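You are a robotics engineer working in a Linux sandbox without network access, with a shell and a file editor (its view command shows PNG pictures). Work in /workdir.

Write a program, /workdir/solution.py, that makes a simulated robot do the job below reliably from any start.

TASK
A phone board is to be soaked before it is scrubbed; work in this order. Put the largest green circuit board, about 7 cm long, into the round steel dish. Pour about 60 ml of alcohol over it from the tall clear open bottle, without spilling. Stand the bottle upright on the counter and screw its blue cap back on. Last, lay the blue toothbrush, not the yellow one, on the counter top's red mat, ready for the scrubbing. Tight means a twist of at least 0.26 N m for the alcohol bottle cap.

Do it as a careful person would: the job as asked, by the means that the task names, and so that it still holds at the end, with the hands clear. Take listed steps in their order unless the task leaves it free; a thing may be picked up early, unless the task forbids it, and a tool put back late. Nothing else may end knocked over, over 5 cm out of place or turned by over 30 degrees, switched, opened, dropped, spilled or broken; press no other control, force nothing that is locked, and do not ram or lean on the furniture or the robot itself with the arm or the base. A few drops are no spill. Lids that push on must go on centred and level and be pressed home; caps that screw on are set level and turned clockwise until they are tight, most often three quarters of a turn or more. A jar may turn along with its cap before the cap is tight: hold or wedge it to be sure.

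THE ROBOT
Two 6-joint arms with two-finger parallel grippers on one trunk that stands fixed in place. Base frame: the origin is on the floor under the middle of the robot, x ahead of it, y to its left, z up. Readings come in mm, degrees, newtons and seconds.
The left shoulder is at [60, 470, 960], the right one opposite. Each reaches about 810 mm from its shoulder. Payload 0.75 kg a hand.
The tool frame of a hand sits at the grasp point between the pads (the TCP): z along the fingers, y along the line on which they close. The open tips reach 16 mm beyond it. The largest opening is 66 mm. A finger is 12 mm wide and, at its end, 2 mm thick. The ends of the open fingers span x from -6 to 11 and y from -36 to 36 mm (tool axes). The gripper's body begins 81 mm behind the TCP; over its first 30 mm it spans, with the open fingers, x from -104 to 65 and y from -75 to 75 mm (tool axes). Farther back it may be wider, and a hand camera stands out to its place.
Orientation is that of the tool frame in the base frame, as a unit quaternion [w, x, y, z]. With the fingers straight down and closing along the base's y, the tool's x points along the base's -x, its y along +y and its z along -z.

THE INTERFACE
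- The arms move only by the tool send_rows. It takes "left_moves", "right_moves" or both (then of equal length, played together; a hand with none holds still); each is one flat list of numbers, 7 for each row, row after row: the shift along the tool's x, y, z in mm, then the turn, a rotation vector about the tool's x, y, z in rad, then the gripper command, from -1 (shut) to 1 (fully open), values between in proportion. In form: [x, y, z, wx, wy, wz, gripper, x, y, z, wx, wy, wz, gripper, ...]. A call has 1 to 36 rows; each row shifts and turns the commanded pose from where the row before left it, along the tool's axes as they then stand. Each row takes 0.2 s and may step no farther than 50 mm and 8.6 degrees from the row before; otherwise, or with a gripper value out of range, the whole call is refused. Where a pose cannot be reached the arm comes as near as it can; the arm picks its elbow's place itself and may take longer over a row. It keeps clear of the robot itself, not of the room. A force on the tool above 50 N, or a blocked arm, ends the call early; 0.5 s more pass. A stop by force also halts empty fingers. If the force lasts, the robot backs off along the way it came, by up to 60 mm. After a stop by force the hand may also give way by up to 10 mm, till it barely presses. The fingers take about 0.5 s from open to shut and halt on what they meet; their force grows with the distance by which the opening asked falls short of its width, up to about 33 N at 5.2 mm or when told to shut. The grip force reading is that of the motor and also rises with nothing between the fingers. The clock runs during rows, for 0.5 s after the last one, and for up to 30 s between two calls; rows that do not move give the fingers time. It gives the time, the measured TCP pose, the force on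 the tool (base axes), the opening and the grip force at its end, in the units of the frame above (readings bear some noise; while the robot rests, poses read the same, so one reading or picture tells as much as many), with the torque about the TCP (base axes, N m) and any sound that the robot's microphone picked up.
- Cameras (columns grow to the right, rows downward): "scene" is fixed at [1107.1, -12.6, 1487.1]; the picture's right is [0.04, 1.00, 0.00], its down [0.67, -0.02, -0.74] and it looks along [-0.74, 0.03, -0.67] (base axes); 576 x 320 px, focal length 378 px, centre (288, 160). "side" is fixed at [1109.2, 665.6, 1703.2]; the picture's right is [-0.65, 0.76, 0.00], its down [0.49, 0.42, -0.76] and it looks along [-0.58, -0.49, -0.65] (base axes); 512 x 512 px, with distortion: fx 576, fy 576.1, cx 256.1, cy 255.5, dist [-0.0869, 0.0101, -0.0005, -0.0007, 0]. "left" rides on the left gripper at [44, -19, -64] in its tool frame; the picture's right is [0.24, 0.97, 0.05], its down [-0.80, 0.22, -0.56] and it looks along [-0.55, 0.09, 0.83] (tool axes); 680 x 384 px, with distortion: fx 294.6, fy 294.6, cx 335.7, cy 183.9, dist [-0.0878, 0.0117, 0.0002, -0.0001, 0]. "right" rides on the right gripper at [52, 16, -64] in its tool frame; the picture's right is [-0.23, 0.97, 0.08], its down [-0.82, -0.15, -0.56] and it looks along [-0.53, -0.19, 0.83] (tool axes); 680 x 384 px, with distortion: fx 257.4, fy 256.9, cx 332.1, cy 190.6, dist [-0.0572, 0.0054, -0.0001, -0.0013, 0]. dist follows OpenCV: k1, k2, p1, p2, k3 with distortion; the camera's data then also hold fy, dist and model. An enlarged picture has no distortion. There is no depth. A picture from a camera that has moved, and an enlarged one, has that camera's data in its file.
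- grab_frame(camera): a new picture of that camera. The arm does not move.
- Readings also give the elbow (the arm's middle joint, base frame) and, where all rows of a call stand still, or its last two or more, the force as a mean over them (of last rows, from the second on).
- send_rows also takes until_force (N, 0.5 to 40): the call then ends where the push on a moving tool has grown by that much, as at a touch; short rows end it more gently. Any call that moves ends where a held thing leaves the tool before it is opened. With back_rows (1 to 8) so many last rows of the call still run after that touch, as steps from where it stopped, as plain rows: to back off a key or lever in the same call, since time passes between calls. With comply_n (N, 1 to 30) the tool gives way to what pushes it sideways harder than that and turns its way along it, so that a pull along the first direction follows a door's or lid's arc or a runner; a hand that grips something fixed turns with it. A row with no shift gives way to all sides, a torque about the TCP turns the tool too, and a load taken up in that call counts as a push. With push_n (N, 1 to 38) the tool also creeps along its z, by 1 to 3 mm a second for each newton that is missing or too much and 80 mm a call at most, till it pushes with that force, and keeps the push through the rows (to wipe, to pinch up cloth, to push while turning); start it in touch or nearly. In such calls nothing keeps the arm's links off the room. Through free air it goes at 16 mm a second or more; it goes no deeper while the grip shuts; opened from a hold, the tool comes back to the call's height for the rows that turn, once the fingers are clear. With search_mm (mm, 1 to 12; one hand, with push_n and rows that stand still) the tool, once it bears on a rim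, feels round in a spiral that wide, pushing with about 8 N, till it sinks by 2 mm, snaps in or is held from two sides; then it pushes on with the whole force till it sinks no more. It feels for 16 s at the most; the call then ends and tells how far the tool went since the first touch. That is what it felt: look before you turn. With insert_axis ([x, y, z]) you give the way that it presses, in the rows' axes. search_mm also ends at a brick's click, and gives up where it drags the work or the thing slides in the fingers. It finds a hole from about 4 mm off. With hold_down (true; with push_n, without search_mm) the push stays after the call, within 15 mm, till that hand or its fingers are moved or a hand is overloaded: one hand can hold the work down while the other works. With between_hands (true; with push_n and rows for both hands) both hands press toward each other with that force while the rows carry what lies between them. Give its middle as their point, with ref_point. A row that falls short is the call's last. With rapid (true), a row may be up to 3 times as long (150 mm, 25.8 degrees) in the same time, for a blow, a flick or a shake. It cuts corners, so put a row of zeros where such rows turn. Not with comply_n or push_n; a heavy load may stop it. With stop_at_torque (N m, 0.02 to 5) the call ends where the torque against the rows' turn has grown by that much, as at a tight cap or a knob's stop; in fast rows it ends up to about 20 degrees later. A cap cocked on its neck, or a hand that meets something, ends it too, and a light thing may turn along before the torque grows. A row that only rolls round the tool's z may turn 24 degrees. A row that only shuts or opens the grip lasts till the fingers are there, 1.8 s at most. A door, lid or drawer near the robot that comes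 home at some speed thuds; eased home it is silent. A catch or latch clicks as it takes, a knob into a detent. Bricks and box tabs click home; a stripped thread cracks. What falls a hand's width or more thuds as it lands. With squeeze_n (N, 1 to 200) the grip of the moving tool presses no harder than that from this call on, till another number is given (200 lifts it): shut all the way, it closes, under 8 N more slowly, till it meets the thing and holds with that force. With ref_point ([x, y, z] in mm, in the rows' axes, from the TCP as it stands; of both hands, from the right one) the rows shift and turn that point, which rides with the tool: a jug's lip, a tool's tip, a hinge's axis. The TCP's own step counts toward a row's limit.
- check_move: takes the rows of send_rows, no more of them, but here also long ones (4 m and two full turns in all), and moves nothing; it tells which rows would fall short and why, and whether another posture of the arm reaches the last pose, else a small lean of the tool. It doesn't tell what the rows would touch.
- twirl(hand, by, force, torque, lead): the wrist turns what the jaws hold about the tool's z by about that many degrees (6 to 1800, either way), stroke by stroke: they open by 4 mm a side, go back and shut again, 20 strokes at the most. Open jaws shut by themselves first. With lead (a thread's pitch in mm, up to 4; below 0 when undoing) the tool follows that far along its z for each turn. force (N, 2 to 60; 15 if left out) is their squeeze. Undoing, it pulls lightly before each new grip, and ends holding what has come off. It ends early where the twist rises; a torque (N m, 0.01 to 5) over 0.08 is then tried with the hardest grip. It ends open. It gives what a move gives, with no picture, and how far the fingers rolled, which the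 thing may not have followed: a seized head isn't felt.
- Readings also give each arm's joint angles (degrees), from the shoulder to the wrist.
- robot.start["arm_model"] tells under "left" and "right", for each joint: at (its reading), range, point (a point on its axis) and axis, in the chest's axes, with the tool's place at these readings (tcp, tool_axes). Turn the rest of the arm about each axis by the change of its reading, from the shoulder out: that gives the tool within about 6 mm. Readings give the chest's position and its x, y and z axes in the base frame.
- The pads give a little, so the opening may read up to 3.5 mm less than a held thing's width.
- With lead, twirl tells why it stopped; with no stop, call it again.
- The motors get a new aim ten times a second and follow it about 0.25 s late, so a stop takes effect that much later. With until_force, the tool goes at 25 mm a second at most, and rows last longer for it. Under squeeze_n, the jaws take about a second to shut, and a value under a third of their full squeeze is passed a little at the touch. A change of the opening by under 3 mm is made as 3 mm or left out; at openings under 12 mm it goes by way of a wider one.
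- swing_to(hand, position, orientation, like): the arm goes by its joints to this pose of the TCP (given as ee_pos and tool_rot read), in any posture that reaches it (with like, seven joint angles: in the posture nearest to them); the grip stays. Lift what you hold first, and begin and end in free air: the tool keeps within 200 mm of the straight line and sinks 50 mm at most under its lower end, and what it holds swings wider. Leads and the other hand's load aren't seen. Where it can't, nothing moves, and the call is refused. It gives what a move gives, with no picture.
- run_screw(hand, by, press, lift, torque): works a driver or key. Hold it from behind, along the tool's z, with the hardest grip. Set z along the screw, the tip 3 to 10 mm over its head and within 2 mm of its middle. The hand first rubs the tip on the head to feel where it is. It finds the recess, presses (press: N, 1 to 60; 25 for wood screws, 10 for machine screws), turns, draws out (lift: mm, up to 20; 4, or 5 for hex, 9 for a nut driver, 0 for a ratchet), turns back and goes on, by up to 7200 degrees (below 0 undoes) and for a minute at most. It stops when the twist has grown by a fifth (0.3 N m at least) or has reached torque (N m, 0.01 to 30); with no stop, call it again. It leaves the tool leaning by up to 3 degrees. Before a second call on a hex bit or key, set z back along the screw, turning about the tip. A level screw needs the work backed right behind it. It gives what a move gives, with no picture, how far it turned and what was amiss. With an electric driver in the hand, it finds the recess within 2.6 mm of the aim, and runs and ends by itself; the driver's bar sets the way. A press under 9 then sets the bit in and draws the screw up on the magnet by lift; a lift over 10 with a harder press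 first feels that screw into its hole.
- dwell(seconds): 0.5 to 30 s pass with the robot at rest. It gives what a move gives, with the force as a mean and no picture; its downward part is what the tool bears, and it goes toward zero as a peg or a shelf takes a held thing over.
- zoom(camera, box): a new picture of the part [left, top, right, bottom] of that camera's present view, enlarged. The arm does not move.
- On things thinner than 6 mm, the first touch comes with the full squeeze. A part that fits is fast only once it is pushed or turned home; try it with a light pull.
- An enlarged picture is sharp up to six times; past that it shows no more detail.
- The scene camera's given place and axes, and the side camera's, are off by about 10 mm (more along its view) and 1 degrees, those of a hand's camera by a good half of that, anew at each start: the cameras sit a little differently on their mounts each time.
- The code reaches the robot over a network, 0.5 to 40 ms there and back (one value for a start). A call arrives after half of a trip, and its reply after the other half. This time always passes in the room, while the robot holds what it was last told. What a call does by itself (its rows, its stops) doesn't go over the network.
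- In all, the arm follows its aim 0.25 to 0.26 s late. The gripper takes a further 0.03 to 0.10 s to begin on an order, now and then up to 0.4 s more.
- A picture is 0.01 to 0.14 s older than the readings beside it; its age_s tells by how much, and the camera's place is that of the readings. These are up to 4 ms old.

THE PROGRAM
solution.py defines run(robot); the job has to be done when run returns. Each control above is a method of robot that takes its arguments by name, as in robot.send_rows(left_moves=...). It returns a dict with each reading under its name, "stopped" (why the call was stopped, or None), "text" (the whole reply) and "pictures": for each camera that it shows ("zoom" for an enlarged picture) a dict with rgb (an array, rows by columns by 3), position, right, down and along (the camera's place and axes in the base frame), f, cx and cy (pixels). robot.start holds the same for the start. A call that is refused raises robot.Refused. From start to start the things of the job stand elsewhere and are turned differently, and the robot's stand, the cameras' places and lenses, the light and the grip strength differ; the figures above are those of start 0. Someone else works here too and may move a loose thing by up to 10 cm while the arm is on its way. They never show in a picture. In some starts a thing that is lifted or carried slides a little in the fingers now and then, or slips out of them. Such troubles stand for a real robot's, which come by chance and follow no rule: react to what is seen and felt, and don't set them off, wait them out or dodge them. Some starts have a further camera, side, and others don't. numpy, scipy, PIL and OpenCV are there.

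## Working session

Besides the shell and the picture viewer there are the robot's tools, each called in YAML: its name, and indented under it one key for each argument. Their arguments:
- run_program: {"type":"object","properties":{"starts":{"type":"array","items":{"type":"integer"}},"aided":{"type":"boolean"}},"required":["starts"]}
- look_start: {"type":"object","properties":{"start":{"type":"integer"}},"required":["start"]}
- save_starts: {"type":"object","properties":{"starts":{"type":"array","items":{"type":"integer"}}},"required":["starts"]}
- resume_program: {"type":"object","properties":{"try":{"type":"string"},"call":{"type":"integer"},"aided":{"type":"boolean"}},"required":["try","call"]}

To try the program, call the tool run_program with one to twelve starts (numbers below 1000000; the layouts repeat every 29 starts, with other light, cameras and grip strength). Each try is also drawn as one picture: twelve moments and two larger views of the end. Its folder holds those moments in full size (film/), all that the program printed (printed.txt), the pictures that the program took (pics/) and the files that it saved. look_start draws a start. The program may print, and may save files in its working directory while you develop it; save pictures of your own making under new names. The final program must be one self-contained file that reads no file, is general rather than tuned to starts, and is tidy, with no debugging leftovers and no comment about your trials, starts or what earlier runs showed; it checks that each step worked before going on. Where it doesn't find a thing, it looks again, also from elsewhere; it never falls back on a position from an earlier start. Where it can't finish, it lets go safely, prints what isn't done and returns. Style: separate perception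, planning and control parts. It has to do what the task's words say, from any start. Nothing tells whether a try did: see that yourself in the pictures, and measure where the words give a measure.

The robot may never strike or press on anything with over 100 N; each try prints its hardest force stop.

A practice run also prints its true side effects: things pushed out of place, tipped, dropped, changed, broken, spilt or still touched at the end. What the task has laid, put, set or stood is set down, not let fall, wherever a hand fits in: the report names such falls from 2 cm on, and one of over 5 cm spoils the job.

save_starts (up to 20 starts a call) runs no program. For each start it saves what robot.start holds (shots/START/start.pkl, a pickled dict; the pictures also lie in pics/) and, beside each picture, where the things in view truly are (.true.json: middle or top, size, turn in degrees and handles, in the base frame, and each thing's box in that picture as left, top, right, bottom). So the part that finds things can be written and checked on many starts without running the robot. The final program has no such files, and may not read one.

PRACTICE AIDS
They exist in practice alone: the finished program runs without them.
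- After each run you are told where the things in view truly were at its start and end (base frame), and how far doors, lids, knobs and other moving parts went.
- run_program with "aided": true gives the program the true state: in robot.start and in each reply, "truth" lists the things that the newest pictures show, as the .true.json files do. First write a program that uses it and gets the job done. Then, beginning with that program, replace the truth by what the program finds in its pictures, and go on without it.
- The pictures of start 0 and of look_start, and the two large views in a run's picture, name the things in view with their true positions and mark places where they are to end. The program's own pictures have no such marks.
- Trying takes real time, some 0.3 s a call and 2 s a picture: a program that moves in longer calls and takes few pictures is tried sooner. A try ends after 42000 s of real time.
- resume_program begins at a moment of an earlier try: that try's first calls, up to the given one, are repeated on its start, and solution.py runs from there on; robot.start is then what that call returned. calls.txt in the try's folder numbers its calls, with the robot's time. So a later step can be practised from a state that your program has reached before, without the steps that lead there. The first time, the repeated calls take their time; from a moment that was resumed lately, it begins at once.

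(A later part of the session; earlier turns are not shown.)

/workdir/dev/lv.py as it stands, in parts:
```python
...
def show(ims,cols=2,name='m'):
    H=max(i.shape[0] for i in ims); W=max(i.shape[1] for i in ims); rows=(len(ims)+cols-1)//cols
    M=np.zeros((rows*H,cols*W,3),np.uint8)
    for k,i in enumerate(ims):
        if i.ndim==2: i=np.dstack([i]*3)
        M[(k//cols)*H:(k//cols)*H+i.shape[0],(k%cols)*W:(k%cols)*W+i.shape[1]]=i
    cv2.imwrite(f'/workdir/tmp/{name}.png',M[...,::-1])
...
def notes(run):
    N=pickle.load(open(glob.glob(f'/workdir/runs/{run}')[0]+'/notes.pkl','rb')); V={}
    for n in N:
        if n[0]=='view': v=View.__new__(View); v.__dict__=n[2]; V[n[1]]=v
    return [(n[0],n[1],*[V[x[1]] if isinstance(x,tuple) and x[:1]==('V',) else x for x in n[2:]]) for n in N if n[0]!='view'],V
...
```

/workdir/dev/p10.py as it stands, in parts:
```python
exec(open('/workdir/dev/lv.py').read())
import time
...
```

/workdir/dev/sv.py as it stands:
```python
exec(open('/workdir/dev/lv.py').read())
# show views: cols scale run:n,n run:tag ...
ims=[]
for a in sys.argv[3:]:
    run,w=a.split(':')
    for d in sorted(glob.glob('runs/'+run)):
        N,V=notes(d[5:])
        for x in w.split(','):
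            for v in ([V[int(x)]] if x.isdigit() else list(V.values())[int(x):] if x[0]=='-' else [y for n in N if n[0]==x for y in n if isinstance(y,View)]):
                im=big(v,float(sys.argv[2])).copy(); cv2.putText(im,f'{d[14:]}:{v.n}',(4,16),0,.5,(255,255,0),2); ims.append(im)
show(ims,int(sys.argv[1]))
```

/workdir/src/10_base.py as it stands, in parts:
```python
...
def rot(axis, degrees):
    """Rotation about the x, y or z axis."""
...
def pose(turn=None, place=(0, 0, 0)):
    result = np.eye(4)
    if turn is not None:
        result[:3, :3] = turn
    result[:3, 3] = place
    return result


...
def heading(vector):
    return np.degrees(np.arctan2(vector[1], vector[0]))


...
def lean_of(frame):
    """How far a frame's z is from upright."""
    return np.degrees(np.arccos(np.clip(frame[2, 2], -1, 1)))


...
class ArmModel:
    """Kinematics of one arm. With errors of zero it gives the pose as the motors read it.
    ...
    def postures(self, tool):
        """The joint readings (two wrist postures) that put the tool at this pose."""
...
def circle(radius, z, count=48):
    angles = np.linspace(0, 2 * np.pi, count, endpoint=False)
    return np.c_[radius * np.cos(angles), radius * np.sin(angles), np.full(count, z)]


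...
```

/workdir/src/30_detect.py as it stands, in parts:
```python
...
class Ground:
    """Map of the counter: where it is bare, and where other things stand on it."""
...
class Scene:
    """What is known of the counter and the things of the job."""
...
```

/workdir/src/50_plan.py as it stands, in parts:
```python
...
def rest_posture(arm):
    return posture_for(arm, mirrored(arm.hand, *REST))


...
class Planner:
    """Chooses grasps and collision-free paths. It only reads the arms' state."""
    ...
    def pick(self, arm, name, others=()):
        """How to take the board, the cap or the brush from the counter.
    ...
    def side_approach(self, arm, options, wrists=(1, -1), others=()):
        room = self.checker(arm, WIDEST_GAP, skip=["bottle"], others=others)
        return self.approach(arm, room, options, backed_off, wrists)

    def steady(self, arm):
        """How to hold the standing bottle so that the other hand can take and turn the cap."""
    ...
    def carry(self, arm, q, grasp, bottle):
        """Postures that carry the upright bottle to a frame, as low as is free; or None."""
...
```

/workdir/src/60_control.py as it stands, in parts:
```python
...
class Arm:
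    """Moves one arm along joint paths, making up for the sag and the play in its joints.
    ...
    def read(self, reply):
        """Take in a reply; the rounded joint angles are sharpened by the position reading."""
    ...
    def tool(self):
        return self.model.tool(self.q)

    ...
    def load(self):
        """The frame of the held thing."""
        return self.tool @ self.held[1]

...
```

run_program:
  starts: [8,10]
  aided: true

```text
start 8: the program ran to its end; ended at 582 s after 321 calls; force stops 0; side effects: none; picture: runs/034_start8/film.png
truly, at the start (base frame, mm): donor board middle [410.0, 356.0, 779.0], turned -93.0 degrees; steel wash dish middle [403.0, 128.0, 798.0], turned 18.0 degrees; alcohol bottle middle [496.0, -17.0, 851.0], turned 29.0 degrees; repair counter top [702.0, 158.0, 777.0], turned 92.0 degrees; old toothbrush middle [509.0, -216.0, 784.0], turned 80.0 degrees; red heat mat top [645.0, -88.0, 779.0], turned 96.0 degrees; alcohol bottle cap middle [439.0, -161.0, 785.0], turned 32.0 degrees; dispenser dish middle [689.0, -321.0, 875.0], slid to -0.0 (shut 0.0, open 5.0); black glue tube middle [622.0, 108.0, 784.0], turned -88.0 degrees; black glue cap middle [621.0, 153.0, 790.0], turned -88.0 degrees; toothbrush middle [706.0, -83.0, 786.0], turned 97.0 degrees
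truly, at the end (base frame, mm): donor board middle [398.0, 123.0, 783.0], turned -88.0 degrees; steel wash dish middle [403.0, 128.0, 798.0], turned 18.0 degrees; alcohol bottle middle [502.0, -9.0, 851.0], turned 28.0 degrees; repair counter top [702.0, 158.0, 777.0], turned 92.0 degrees; old toothbrush middle [509.0, -216.0, 784.0], turned 80.0 degrees; red heat mat top [645.0, -88.0, 779.0], turned 96.0 degrees; alcohol bottle cap middle [439.0, -161.0, 785.0], turned 32.0 degrees; cell charger plug middle [650.0, 414.0, 810.0], turned 92.0 degrees; screen warmer plug middle [652.0, 325.0, 810.0], turned 92.0 degrees; UV lamp plug middle [647.0, 502.0, 810.0], turned 92.0 degrees; dispenser dish middle [689.0, -321.0, 875.0], slid to -0.0 (shut 0.0, open 5.0); hot-air station plug middle [679.0, -403.0, 810.0], turned 92.0 degrees; sponge middle [645.0, -508.0, 793.0]
truly, parts that move: dispenser dish slides from 0 (shut) to 5 (open) mm: -0 at the start, -0 to -0 on the way, -0 at the end
Poured 67 ml.
Trouble: the left hand can't get at the bottle.
Trouble: the left hand can't get at the bottle.
Trouble: the left hand can't get at the bottle.
Trouble: the left hand can't get at the bottle.
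Trouble: the left hand can't get at the bottle.
Trouble: the left hand can't get at the bottle.
Trouble: the left hand can't get at the bottle.
Trouble: the left hand can't get at the bottle.
Not done: screw its cap on; lay the blue toothbrush on the mat.

start 10: the program ran to its end; ended at 644 s after 374 calls; force stops 0; side effects: none; picture: runs/034_start10/film.png
truly, at the start (base frame, mm): donor board middle [366.0, 285.0, 787.0], turned 117.0 degrees; steel wash dish middle [340.0, 104.0, 806.0], turned 68.0 degrees; alcohol bottle middle [502.0, -96.0, 859.0], turned 49.0 degrees; repair counter top [638.0, 172.0, 785.0], turned 93.0 degrees; old toothbrush middle [445.0, -249.0, 792.0], turned -100.0 degrees; red heat mat top [600.0, -74.0, 787.0], turned 93.0 degrees; alcohol bottle cap middle [369.0, -146.0, 793.0], turned 136.0 degrees; black glue tube middle [560.0, 120.0, 792.0], turned -87.0 degrees; black glue cap middle [557.0, 165.0, 798.0], turned -87.0 degrees; clear glue tube middle [595.0, 122.0, 792.0], turned -87.0 degrees; clear glue cap middle [592.0, 167.0, 798.0], turned -87.0 degrees; cross screwdriver middle [641.0, 78.0, 840.0], turned 93.0 degrees; hex screwdriver middle [637.0, 150.0, 840.0], turned 93.0 degrees; star screwdriver middle [642.0, 104.0, 840.0], turned 93.0 degrees; tripoint screwdriver middle [641.0, 126.0, 840.0], turned 93.0 degrees; dispenser dish middle [639.0, -301.0, 883.0], slid to -0.0 (shut 0.0, open 5.0)
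truly, at the end (base frame, mm): donor board middle [345.0, 111.0, 791.0], turned 120.0 degrees; steel wash dish middle [340.0, 104.0, 806.0], turned 68.0 degrees; alcohol bottle middle [454.0, -64.0, 859.0], turned 53.0 degrees; repair counter top [638.0, 172.0, 785.0], turned 93.0 degrees; old toothbrush middle [603.0, -76.0, 794.0], turned -86.0 degrees; red heat mat top [601.0, -74.0, 787.0], turned 93.0 degrees; earpiece drawer middle [587.0, 608.0, 949.0], slid to -0.0 (shut 0.0, open 90.0); cell charger plug middle [578.0, 427.0, 818.0], turned 93.0 degrees; screen warmer plug middle [584.0, 338.0, 818.0], turned 93.0 degrees; UV lamp plug middle [573.0, 514.0, 818.0], turned 93.0 degrees; dispenser dish middle [639.0, -301.0, 883.0], slid to -0.0 (shut 0.0, open 5.0); motor drawer middle [587.0, 608.0, 900.0], slid to 0.0 (shut 0.0, open 90.0); alcohol bottle cap middle [454.0, -64.0, 928.0], turned -21.0 degrees; hot-air station plug middle [632.0, -390.0, 818.0], turned 93.0 degrees; sponge middle [588.0, -507.0, 801.0]; ringer drawer middle [582.0, 689.0, 949.0], slid to -0.0 (shut 0.0, open 90.0)
truly, parts that move: dispenser dish slides from 0 (shut) to 5 (open) mm: -0 at the start, -0 to -0 on the way, -0 at the end; earpiece drawer slides from 0 (shut) to 90 (open) mm: -0 at the start, -0 to -0 on the way, -0 at the end; motor drawer slides from 0 (shut) to 90 (open) mm: 0 at the start, 0 to 0 on the way, 0 at the end; shield drawer slides from 0 (shut) to 90 (open) mm: 0 at the start, 0 to 0 on the way, 0 at the end; ringer drawer slides from 0 (shut) to 90 (open) mm: -0 at the start, -0 to -0 on the way, -0 at the end; sim tray drawer slides from 0 (shut) to 90 (open) mm: 0 at the start, 0 to 0 on the way, 0 at the end; sprung contact pins slides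 from 0 (shut) to 3 (open) mm: -0 at the start, -0 to -0 on the way, -0 at the end
Trouble: the dish isn't where it was.
Poured 64 ml.
Trouble: the cap doesn't go onto the neck.
Trouble: the cap isn't where it was.
Done.
```

```bash
cd /workdir && grep -v "locate\|creep\|touch" runs/034_start8/notes.txt | cut -c1-140 | head -42; echo; grep -v "touch\|creep\|roll 1 " runs/034_start10/notes.txt | cut -c1-140 | tail -n +9
```

```text
0 0 step survey 
52 91.7 calibrated 0.21 248
52 91.7 step put_board_in_dish 
55 115.9 confirm board 0.28 0.92 [-0.8  0.9  0.9] 3.95 V55
65 131.8 hold board 7.60
68 137.7 confirm dish inf 0.96 [0.3 0.1 0. ] 0.00 V68
72 142.3 confirm dish inf 0.92 [-0.2 -0.1  0. ] 0.00 V72
73 145.3 lowered [ 0.3 -0.7  0.7] 16.14 
73 145.3 true [-5. -5. -6.] 16 0
78 152.2 confirm dish inf 1.00 [ 0.6 -0.3  0. ] 0.00 V78
78 152.2 in dish V78
78 152.2 busy 0.79
78 152.2 step pour_alcohol 
81 161.8 confirm bottle inf 0.92 [0.5 1.  2.6] 0.00 V81
83 163.6 confirm bottle inf 0.95 [-0.4 -0.  -0.6] 0.00 V83
87 170.2 hold bottle 52.40
88 170.2 fingers bottle 0.81 [ 0.2  0.3 -0.3] [-0.   0.3  0.3] V88
90 173.8 fingers bottle 0.85 [ 0.1 -0.1  0.1] [ 0.   0.2 -0.1] V90
93 180.2 level V93 [428.2  41.3 792.9]
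93 180.2 wall 0.92 86.00 166.01 1.15 0.85 
95 183.3 fingers bottle 0.82 [-0.1  0.3 -0.2] [-0.  -0.3  0.1] V95
96 183.3 confirm dish inf 1.00 [-0.6  0.3  0. ] 0.00 V96
98 187.3 fingers bottle 0.89 [ 1.8  0.  -3.8] [-0.1 -3.6  0.4] V98
100 189.3 confirm dish inf 1.00 [-0.1  0.   0. ] 0.00 V100
101 196.1 top 89.43 89.58 
101 196.1 true tilt 90 [807.0, 889.0] [426.0, 42.0, 848.0] [426.5  45.9 848.6]
104 205.8 fingers bottle 0.91 [-0.3 -0.2  0.1] [ 0.1 -0.1 -0.3] V104
105 205.8 level V105 [429.7  39.8 791.4]
105 205.8 wall 0.91 86.00 99.51 1.40 0.94 
105 205.8 POURED 166.01 104.49 99.51 89.58 15.00 
105 205.8 step stand_bottle 
107 211.1 fingers bottle 0.87 [-0. -0.  0.] [-0.  0.  0.] V107
107 211.1 stand inf
109 216.1 fingers bottle 0.88 [-0.1 -0.  -0.1] [-0.   0.1  0.1] V109
120 231.6 confirm bottle inf 0.95 [1.4 0.2 2.3] 0.00 V120
120 231.6 step screw_cap_on 
123 243.8 confirm bottle inf 0.95 [-0.3 -0.2  0.3] 0.00 V123
125 245.6 confirm bottle inf 0.91 [-0.3  0.1 -0.5] 0.00 V125
129 252.4 hold bottle 51.80
130 252.4 fingers bottle 0.85 [0.3 0.5 0. ] [-0.   0.2  0.3] V130
130 252.4 stand inf
132 256.2 fingers bottle 0.84 [ 0.4 -0.2  0. ] [-0.  0.  0.] V132

52 92.1 step put_board_in_dish 
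55 117.2 confirm board 0.15 0.99 [-0.  -0.5  2.9] 3.07 V55
65 132.9 hold board 7.80
68 138.1 confirm dish inf 0.33 [-1.2 -1.4  0. ] 0.00 V68
68 138.1 TROUBLE the dish isn't where it was
75 150.8 locate dish 2 0.51 0.98 [341.7 104.  780. ] 0.00
78 156.9 confirm dish inf 0.33 [-2.  -2.7  0. ] 0.00 V78
82 161.6 confirm dish inf 0.46 [ 2. -2.  0.] 0.00 V82
83 164.6 lowered [-0.4 -0.3  0.8] 16.06 
83 164.6 true [ 5.  8. -7.] 15 0
88 171.5 confirm dish inf 1.00 [ 0.1 -1.6  0. ] 0.00 V88
88 171.5 in dish V88
88 171.5 busy 0.75
88 171.5 step pour_alcohol 
91 180.1 confirm bottle inf 0.95 [-1.5 -0.9 -0.9] 0.00 V91
93 181.7 confirm bottle inf 0.92 [ 0.3 -0.1 -0. ] 0.00 V93
97 188.3 hold bottle 53.20
98 188.3 fingers bottle 0.85 [ 0.4  0.3 -0.5] [-0.1  0.8  0.3] V98
100 193.3 fingers bottle 0.93 [-0.1 -0.3  0.1] [-0.   0.1  0. ] V100
103 198.6 level V103 [365.9  13.1 794.1]
103 198.6 wall 0.87 86.40 164.53 1.31 0.99 
105 201.7 fingers bottle 0.81 [-0.2 -0.  -0.2] [ 0.1 -0.2 -0.2] V105
106 201.7 confirm dish inf 0.98 [-0.8 -0.3  0. ] 0.00 V106
108 205.8 fingers bottle 0.81 [ 0.1 -0.2 -0.1] [-0.   0.1  0.1] V108
109 205.8 confirm dish inf 0.95 [-0.1  0.1  0. ] 0.00 V109
110 213.0 top 89.58 89.48 
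110 213.0 true tilt 90 [816.0, 892.0] [365.0, 20.0, 854.0] [364.5  17.3 851.3]
113 222.8 fingers bottle 0.88 [-0.2  0.4 -0.6] [-0.  -0.2  0.1] V113
114 222.8 level V114 [365.9  13.2 795.3]
114 222.8 wall 0.87 86.20 100.49 1.31 0.97 
114 222.8 POURED 164.53 105.34 100.49 89.48 15.00 
114 222.8 step stand_bottle 
116 226.8 fingers bottle 0.94 [-0.1 -0.2  0.1] [ 0.  -0.2  0. ] V116
116 226.8 stand 59.54
118 236.7 fingers bottle 0.91 [ 0.5 -0.2  0.2] [ 0.   0.3 -0.1] V118
129 252.3 confirm bottle inf 0.96 [ 1.7  0.  -0.2] 0.00 V129
129 252.3 step screw_cap_on 
132 262.4 confirm bottle inf 0.92 [0.7 0.2 1.1] 0.00 V132
134 264.3 confirm bottle inf 0.90 [-0.2  0.2 -0.1] 0.00 V134
138 270.9 hold bottle 52.90
141 275.6 confirm cap 0.58 1.00 [-0.5 -0.3  0. ] 0.00 V141
143 277.4 confirm cap 0.56 1.00 [0. 0. 0.] 0.00 V143
151 290.6 hold cap 28.60
155 299.6 fingers cap 1.00 [ 0.6 -0.5 -0.1] [-0.  0.  0.] V155
159 304.3 neck 0.71 [0.  0.2 0. ] V159
166 317.7 hooked [ 0.5  0.3 -8.7] 
166 317.7 true [ 0.  1. 73.] 1 0
171 322.6 fingers cap 0.94 [ 4.5  2.9 -4.9] [ 0.  0. -0.] V171
171 322.6 seated True [ 5.1 -0.1 -4.2] 
171 322.6 true [-1.  0. 72.] 1 0
175 327.1 fingers cap 0.97 [-4.1 -2.8  4.5] [ 0. -0. -0.] V175
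179 331.8 neck 0.71 [0.7 0.4 0. ] V179
186 345.2 hooked [ 1.2  1.1 -3.8] 
186 345.2 true [ 1.  1. 77.] 1 1
191 350.2 fingers cap 0.94 [ 4.2  2.9 -4.7] [ 0. -0. -0.] V191
191 350.2 seated True [ 5.1  0.1 -3.1] 
191 350.2 true [ 0.  2. 74.] 1 1
195 354.6 fingers cap 0.95 [-4.6 -2.9  4.6] [ 0.  0. -0.] V195
199 359.3 neck 0.75 [1.2 0.9 0. ] V199
206 372.7 hooked [ 0.5  0.3 -8.3] 
206 372.7 true [ 0.  1. 73.] 1 1
210 376.3 fingers cap 0.94 [ 4.3  2.5 -4.3] [ 0.  0. -0.] V210
210 376.3 seated True [ 4.9 -0.3 -4.2] 
210 376.3 true [ 0.  1. 73.] 1 1
220 396.6 TROUBLE the cap doesn't go onto the neck
226 404.5 confirm cap 0.57 1.00 [1.9 4.5 0. ] 0.37 V226
228 406.3 confirm cap 0.55 1.00 [0.  0.1 0. ] 0.00 V228
232 413.3 hold cap 28.20
236 422.4 fingers cap 1.00 [ 0.3 -0.9  0.2] [-0.  0. -0.] V236
240 427.1 neck 0.71 [0.6 0.2 0. ] V240
247 440.5 hooked [ 0.1  0.3 -8.9] 
247 440.5 true [ 0.  1. 73.] 1 1
252 445.4 fingers cap 0.94 [ 5.   3.5 -5.8] [-0. -0. -0.] V252
252 445.4 seated True [ 6.  -0.6 -3.2] 
252 445.4 true [ 0.  1. 73.] 0 1
256 449.7 fingers cap 0.97 [-4.7 -2.9  4.9] [-0.  0.  0.] V256
260 454.5 neck 0.79 [2.3 0.4 0. ] V260
267 467.9 hooked [ 0.3 -0.2 -8.2] 
267 467.9 true [ 1.  1. 73.] 1 1
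271 471.5 fingers cap 0.94 [ 4.5  2.5 -4.4] [0. 0. 0.] V271
271 471.5 seated True [ 5.2 -0.4 -4.1] 
271 471.5 true [ 0.  0. 73.] 0 1
275 475.8 fingers cap 0.95 [-4.5 -2.5  4.9] [0. 0. 0.] V275
279 480.5 neck 0.75 [2.2 0.2 0. ] V279
286 493.9 hooked [-0.2  0.8 -5.2] 
286 493.9 true [ 1.  2. 76.] 0 1
290 497.5 fingers cap 0.97 [-0.9 -0.6  1.3] [-0.  0.  0.] V290
290 497.5 seated True [-1.2  1.5 -8. ] 
290 497.5 true [ 1.  2. 75.] 0 1
295 503.8 confirm cap 0.01 1.00 [ 2.7 -0.2  0. ] 114.97 V295
295 503.8 TROUBLE the cap isn't where it was
304 522.2 locate cap 2 0.39 0.46 [590.5  59.3 780. ] 0.00
306 525.8 locate cap 3 0.45 0.75 [422.8 -16.7 780. ] 0.00
306 525.8 confirm cap 0.01 0.93 [ 0.3 -3.4  0. ] 114.97 V306
310 540.8 confirm cap 0.03 1.00 [2.1 2.7 0. ] 0.00 V310
324 563.2 hold cap 28.60
326 570.5 roll 319.50 112.80 [451.2 -65.4 938. ] 28.20 -0.12 stopped in row 30 (right hand): the torque grew by the amount asked; the comman
336 579.8 turned True 279.40 
336 579.8 true [ 0. -1. 69.] 0 0
340 583.7 confirm cap 0.47 0.70 [-2.3  5.3  0. ] 0.00 V340
346 599.2 step lay_brush_on_mat 
349 604.9 confirm brush inf 0.95 [-0.2  0.   0. ] 0.10 V349
352 608.0 confirm brush inf 0.91 [-0.2  0.   0. ] 0.32 V352
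359 618.6 hold brush 13.60
362 624.8 red 1.00 213
373 640.5 confirm brush inf 0.96 [1.1 0.1 0. ] 0.99 V373
373 640.5 on mat V373
374 643.7 red 1.00 900
```

```bash
cd /workdir && export OMP_NUM_THREADS=1 && grep "creep" runs/034_start10/notes.txt | cut -c1-60 | tr '\n' ';'; python dev/sv.py 2 1 034_start10:68,82,155,171,295,340
```

```text
60 125.7 creep 0 [-0.   0.2  0.2] 0.10;81 161.6 creep 0 [0.3 0.8 0.9] 0.22;96 186.3 creep 0 [ 0.8 -0.   0.8] 0.25;122 243.1 creep 0 [0.7 0.2 0.3] 0.32;137 268.9 creep 0 [-0.3  0.1 -0.3] 0.25;150 288.2 creep 2 [ 0.3  0.3 -0.6] 0.31;158 304.3 creep 0 [0.3 0.3 4.3] 0.43;163 311.1 creep 0 [-0.7  0.8 -0.5] 0.18;178 331.8 creep 0 [-0.8  0.7 -1.5] 0.24;183 338.6 creep 0 [ 0.1 -1.  -1.5] 0.08;198 359.3 creep 0 [-1.3  0.4  1.4] 0.23;203 366.1 creep 0 [-0.   0.6  0.6] 0.22;215 389.3 creep 0 [-0.1  1.6  1.1] 0.22;231 411.0 creep 0 [ 0.3 -0.4 -0.9] 0.22;239 427.1 creep 0 [-0.5  1.   0.2] 0.24;244 433.9 creep 0 [ 0.2 -0.6 -1. ] 0.22;259 454.5 creep 0 [-0.4  0.8  0.7] 0.09;264 461.3 creep 0 [-0.2 -0.2 -1.6] 0.28;278 480.5 creep 0 [1.4 2.  1.4] 0.62;283 487.3 creep 0 [0.2 0.5 0.4] 0.28;323 560.9 creep 5 [0.5 0.2 3.4] 0.53;355 612.7 creep 0 [-0.6  0.5 -0.3] 0.25;365 629.5 creep 0 [-1.2 -0.7 -1.7] 0.40;
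```

View /workdir/tmp/m.png

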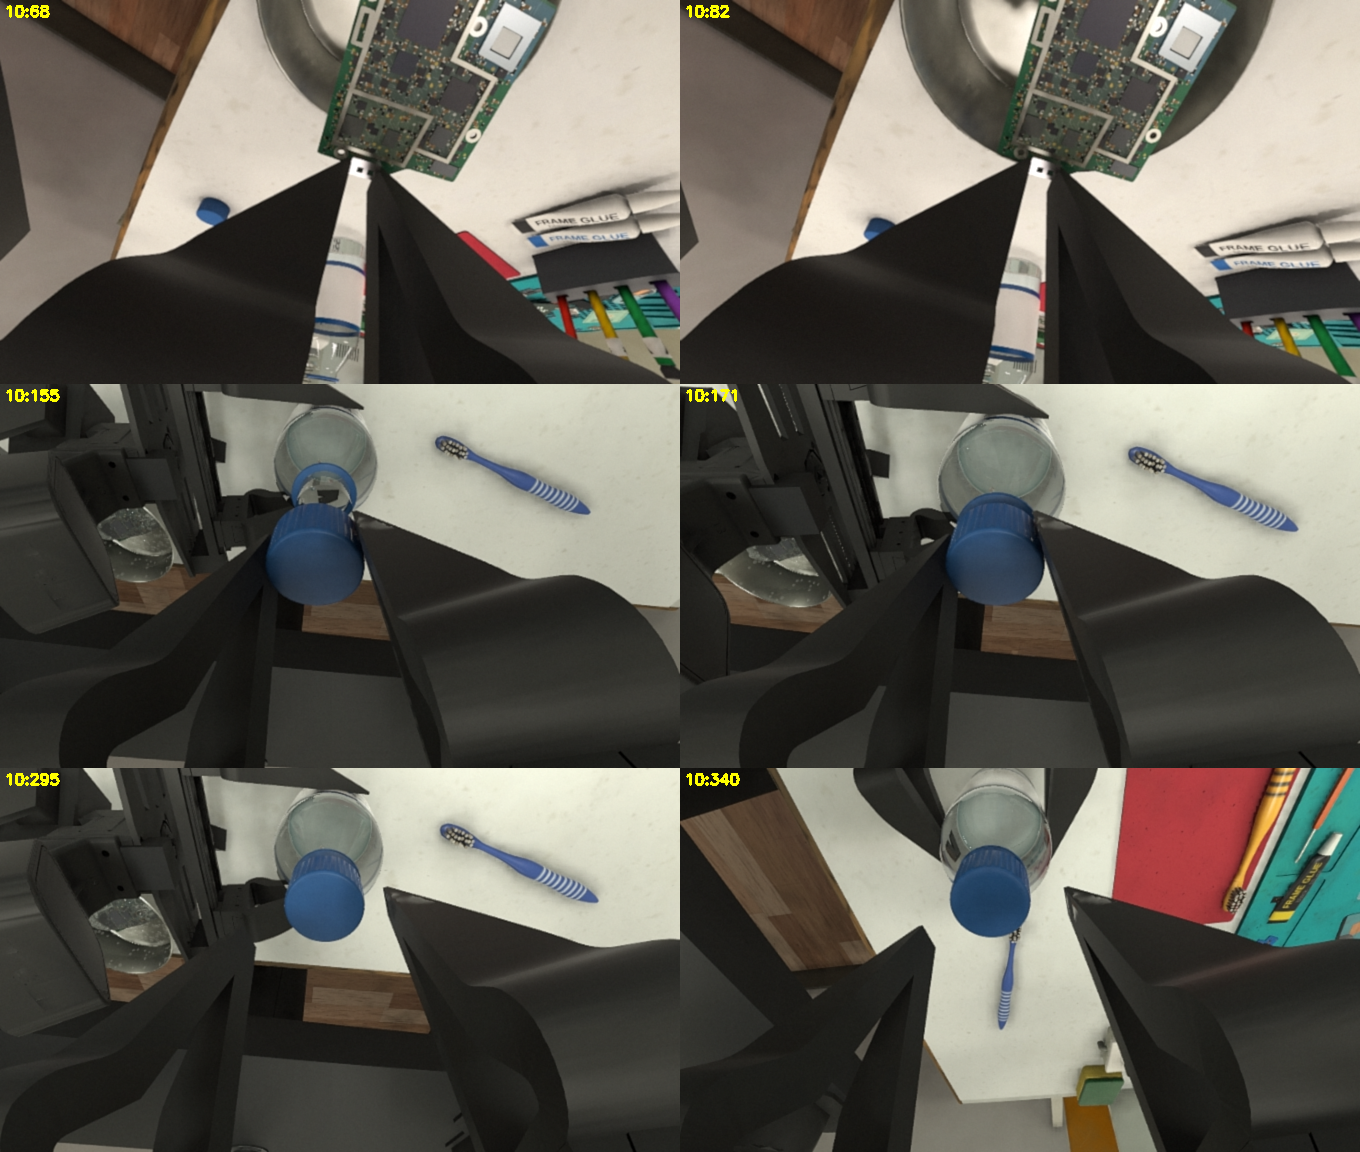

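```bash
cd /workdir && export OMP_NUM_THREADS=1 && cat > dev/st.py <<'E'
exec(open('/workdir/dev/lv.py').read())
def mk(x): m=ArmModel.__new__(ArmModel); m.__dict__=x; return m
def state(run,step):
    d=pickle.load(open(f'/workdir/runs/{run}/state_{step}.pkl','rb')); A=[]
    for s in d['arms']:
        a=Arm.__new__(Arm); a.__dict__={k:mk(v) if k in('model','nominal') else v for k,v in s.items()}; A.append(a)
    A[0].other,A[1].other=A[::-1]; G=Ground.__new__(Ground); G.__dict__=d['scene'][1]; S=Scene(d['scene'][0],G,d['scene'][2])
    return *A,S,Planner(S)
def groundpic(S):
    g=S.ground; im=np.dstack([(g.clutter_distance<0)*200,np.clip(g.bare_radius*3,0,255),(g.bare_radius>38)*200]).astype(np.uint8); im=cv2.resize(im,None,fx=2,fy=2,interpolation=0)
    for n,F in S.things.items():
        p=((F[:2,3]-g.LOW)/2)[::-1].astype(int).tolist(); cv2.circle(im,p,3,(255,255,255),-1); cv2.putText(im,n,p,0,.4,(255,255,0))
    return im
E
cat > tmp/a.py <<'E'
exec(open('dev/st.py').read())
L,R,S,P=state('034_start8','stand_bottle'); ims=[groundpic(S)]; print(L.held is not None,R.held is not None,L.q,R.q,R.tool[:3,3],L.tool[:3,3])
for x in range(300,560,40):
    for y in range(-200,100,40):
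        c=Planner(replace(S,things={**S.things,'bottle':pose(None,[x,y,S.counter])})).steady(L); print('%4.0f'%c.cost,end='')
    print(' ',x)
ims.append(groundpic(state('034_start10','stand_bottle')[2])); show(ims,2)
N,V=notes('034_start10')
for n in N:
    if n[0]=='sent' and 310<n[1]<324: print(n[1],n[3]-n[4],n[4]-n[5],n[6])
E
python tmp/a.py
```

```text
False True [  36.45   10.12   93.73   23.48   45.91 -146.3 ] [  56.5    43.41   95.61 -156.8    38.4   166.4 ] [435.72  46.   864.69] [ 433.79  129.34 1010.69]
  30  10   2   2   2   2 inf inf  300
  33  35  21   2   2   2 inf inf  340
  70 inf  45   6   5 inf inf inf  380
 inf inf inf  12   7 inf inf inf  420
 inf inf inf inf inf inf inf inf  460
 inf inf inf inf inf inf inf inf  500
 inf inf inf inf inf inf inf inf  540
311 [ 0.25 -1.23  0.27 -0.53 -0.01  0.09] [-0.09  0.58 -0.1   0.37 -0.18  0.11] [ 1.  1.  1. -1. -1.  1.]
312 [-0.29 -1.3   0.52 -0.12 -0.4  -0.62] [ 0.14  0.31 -0.3   0.28  0.31  0.41] [-1.  1.  1.  1. -1. -1.]
313 [-0.29 -1.31  1.4  -0.09 -1.03 -0.76] [ 0.06  0.16 -1.    0.09  0.76  0.31] [-1.  1.  1.  1. -1. -1.]
314 [ 0.01 -3.58 -0.02 -0.35 -0.01 -0.32] [ 0.04 -0.41  0.01 -0.01 -0.35  0.11] [ 1. -1. -1. -1.  1.  1.]
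315 [-0.37 -1.1   1.24  0.09 -0.61 -0.51] [ 0.11 -0.11 -0.31 -0.13 -0.08 -0.09] [-1.  1.  1.  1. -1. -1.]
316 [ 0.08 -3.16  0.1  -0.35 -0.24 -0.14] [-0.09 -0.72  0.02  0.08 -0.03  0.01] [ 1. -1. -1. -1.  1.  1.]
317 [-0.31 -1.09  0.36  0.08 -0.34 -0.44] [-0.   -0.01  0.69 -0.03 -0.27 -0.09] [-1.  1.  1.  1. -1. -1.]
318 [ 0.11 -3.69  0.46 -0.32 -0.53 -0.17] [-0.1  -0.15 -0.81  0.07  0.45  0.11] [ 1. -1. -1. -1.  1.  1.]
319 [-0.29 -0.65 -0.4  -0.2   0.04 -0.57] [-0.01 -0.41  1.    0.27 -0.46  0.11] [-1.  1.  1.  1. -1. -1.]
320 [ 0.08 -3.3  -0.33 -0.28  0.07  0.09] [-0.05 -0.27 -0.64 -0.11  0.13 -0.19] [ 1. -1. -1. -1.  1.  1.]
321 [-0.15 -0.66 -0.26 -0.17  0.12 -0.51] [-0.13 -0.14  0.27  0.1  -0.27  0.01] [-1.  1.  1.  1. -1. -1.]
322 [ 0.16 -3.75  0.51 -0.32 -0.57 -0.1 ] [-0.05  0.28 -1.62 -0.11  0.93  0.01] [ 1. -1. -1. -1.  1.  1.]
323 [-0.22 -0.45  0.03  0.02 -0.01 -0.8 ] [ 0.02 -0.27 -0.16 -0.12  0.01  0.31] [-1.  1.  1.  1. -1. -1.]
```

View /workdir/tmp/m.png

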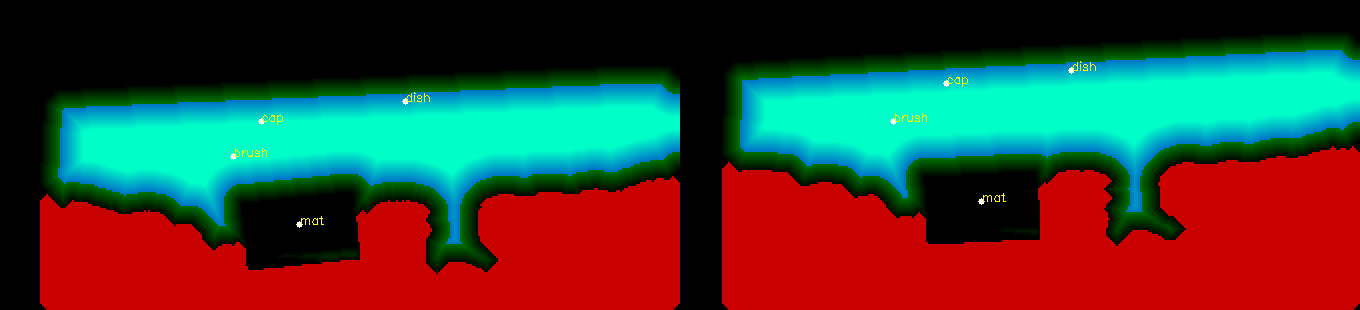

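```bash
cd /workdir && export OMP_NUM_THREADS=1 && cat > tmp/a.py <<'E'
exec(open('dev/st.py').read())
L,R,S,P=state('034_start8','stand_bottle'); L.q=L.goal=rest_posture(L); g=R.grasp; print(R.model.limits.T, heading(R.tool[:3,2]), lean_of(R.tool), g[:3,3],R.model.upper,R.model.fore,R.model.hand,R.model.crank)
for x in (406,420,434,448,462):
    for y in (-100,-72,-44,-16):
        B=pose(None,[x,y,S.counter]); Q=Planner(replace(S,things={**S.things,'bottle':B})); out=[]
        for sw in (0,25,-25,50,-50):
            F=B@pose(rot('z',heading(R.load[:3,0])+sw)); t=F@g
            out.append('%.0f/%d'%(P.side_approach(R,[(0,t)],[1]).cost,bool(P.carry(R,R.goal,g,F))))
        print(x,y,S.ground.read(S.ground.bare_radius,B[:3,3]).round(),'%.0f %.0f'%(Q.pick(R,'cap').cost,Q.steady(L).cost),out,R.model.postures(B@pose(rot('z',heading(R.load[:3,0])))@g)[0].round())
E
python tmp/a.py
```

```text
[[-175. -104.    2. -175. -105. -175.]
 [ 175.   70.  178.  175.  126.  175.]] 44.82891421408558 103.46748428900075 [ 8.53  2.93 73.21] 305.97051789756154 300.02759960951437 199.71935309328438 11.218428754495093
406 -100 [50.] inf inf ['inf/0', '0/0', 'inf/1', '0/0', 'inf/1'] [  47.   33.  126. -175.   57.  180.]
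406 -72 [50.] 4 7 ['inf/0', '0/0', 'inf/1', '0/0', 'inf/1'] [  50.   35.  121. -171.   54.  178.]
406 -44 [53.] 2 6 ['inf/0', '0/0', 'inf/1', '0/0', 'inf/1'] [  52.   37.  116. -167.   51.  176.]
406 -16 [54.] 2 inf ['inf/0', '0/0', 'inf/1', '0/0', 'inf/1'] [  55.   39.  111. -163.   48.  173.]
420 -100 [64.] inf inf ['inf/0', '0/0', 'inf/1', '0/0', 'inf/1'] [  45.   34.  124. -177.   55.  181.]
420 -72 [64.] 5 7 ['inf/0', '0/0', 'inf/1', '21/0', 'inf/1'] [  48.   36.  119. -173.   53.  179.]
420 -44 [66.] 2 7 ['inf/0', '0/0', 'inf/1', '30/0', 'inf/1'] [  51.   38.  114. -169.   50.  177.]
420 -16 [68.] 2 inf ['inf/0', '0/0', 'inf/1', '11/0', 'inf/1'] [  53.   40.  109. -165.   47.  174.]
434 -100 [78.] inf inf ['inf/0', '0/0', 'inf/1', '27/0', 'inf/1'] [ 43.  35. 122. 181.  54. 181.]
434 -72 [78.] 5 18 ['inf/0', '0/0', 'inf/1', 'inf/0', 'inf/1'] [  46.   36.  117. -175.   51.  180.]
434 -44 [80.] 2 inf ['inf/0', '0/0', 'inf/1', '30/0', 'inf/1'] [  49.   38.  112. -171.   48.  177.]
434 -16 [82.] 2 inf ['inf/0', '0/0', 'inf/1', '11/0', 'inf/1'] [  52.   41.  107. -167.   45.  175.]
448 -100 [92.] inf inf ['inf/0', '0/0', 'inf/1', '26/0', 'inf/1'] [  41.   36.  120.  179.   53. -178.]
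448 -72 [92.] 5 9 ['inf/0', '0/0', 'inf/1', 'inf/0', 'inf/1'] [  45.   37.  115. -177.   50.  181.]
448 -44 [93.] 2 inf ['inf/0', '0/0', 'inf/1', '30/0', 'inf/1'] [  47.   39.  110. -173.   47.  178.]
448 -16 [96.] 2 inf ['inf/0', '0/0', 'inf/1', '11/0', 'inf/1'] [  50.   41.  104. -169.   44.  176.]
462 -100 [106.] inf inf ['inf/0', 'inf/0', 'inf/1', '21/0', 'inf/1'] [  40.   37.  117.  177.   51. -177.]
462 -72 [106.] 27 inf ['inf/0', '36/0', 'inf/1', 'inf/0', 'inf/1'] [ 43.  38. 113. 181.  48. 182.]
462 -44 [107.] 2 inf ['inf/0', '4/0', 'inf/1', '30/0', 'inf/1'] [  46.   40.  108. -175.   45.  179.]
462 -16 [110.] 2 inf ['inf/0', '0/0', 'inf/1', '11/0', 'inf/1'] [  49.   42.  102. -171.   42.  177.]
```

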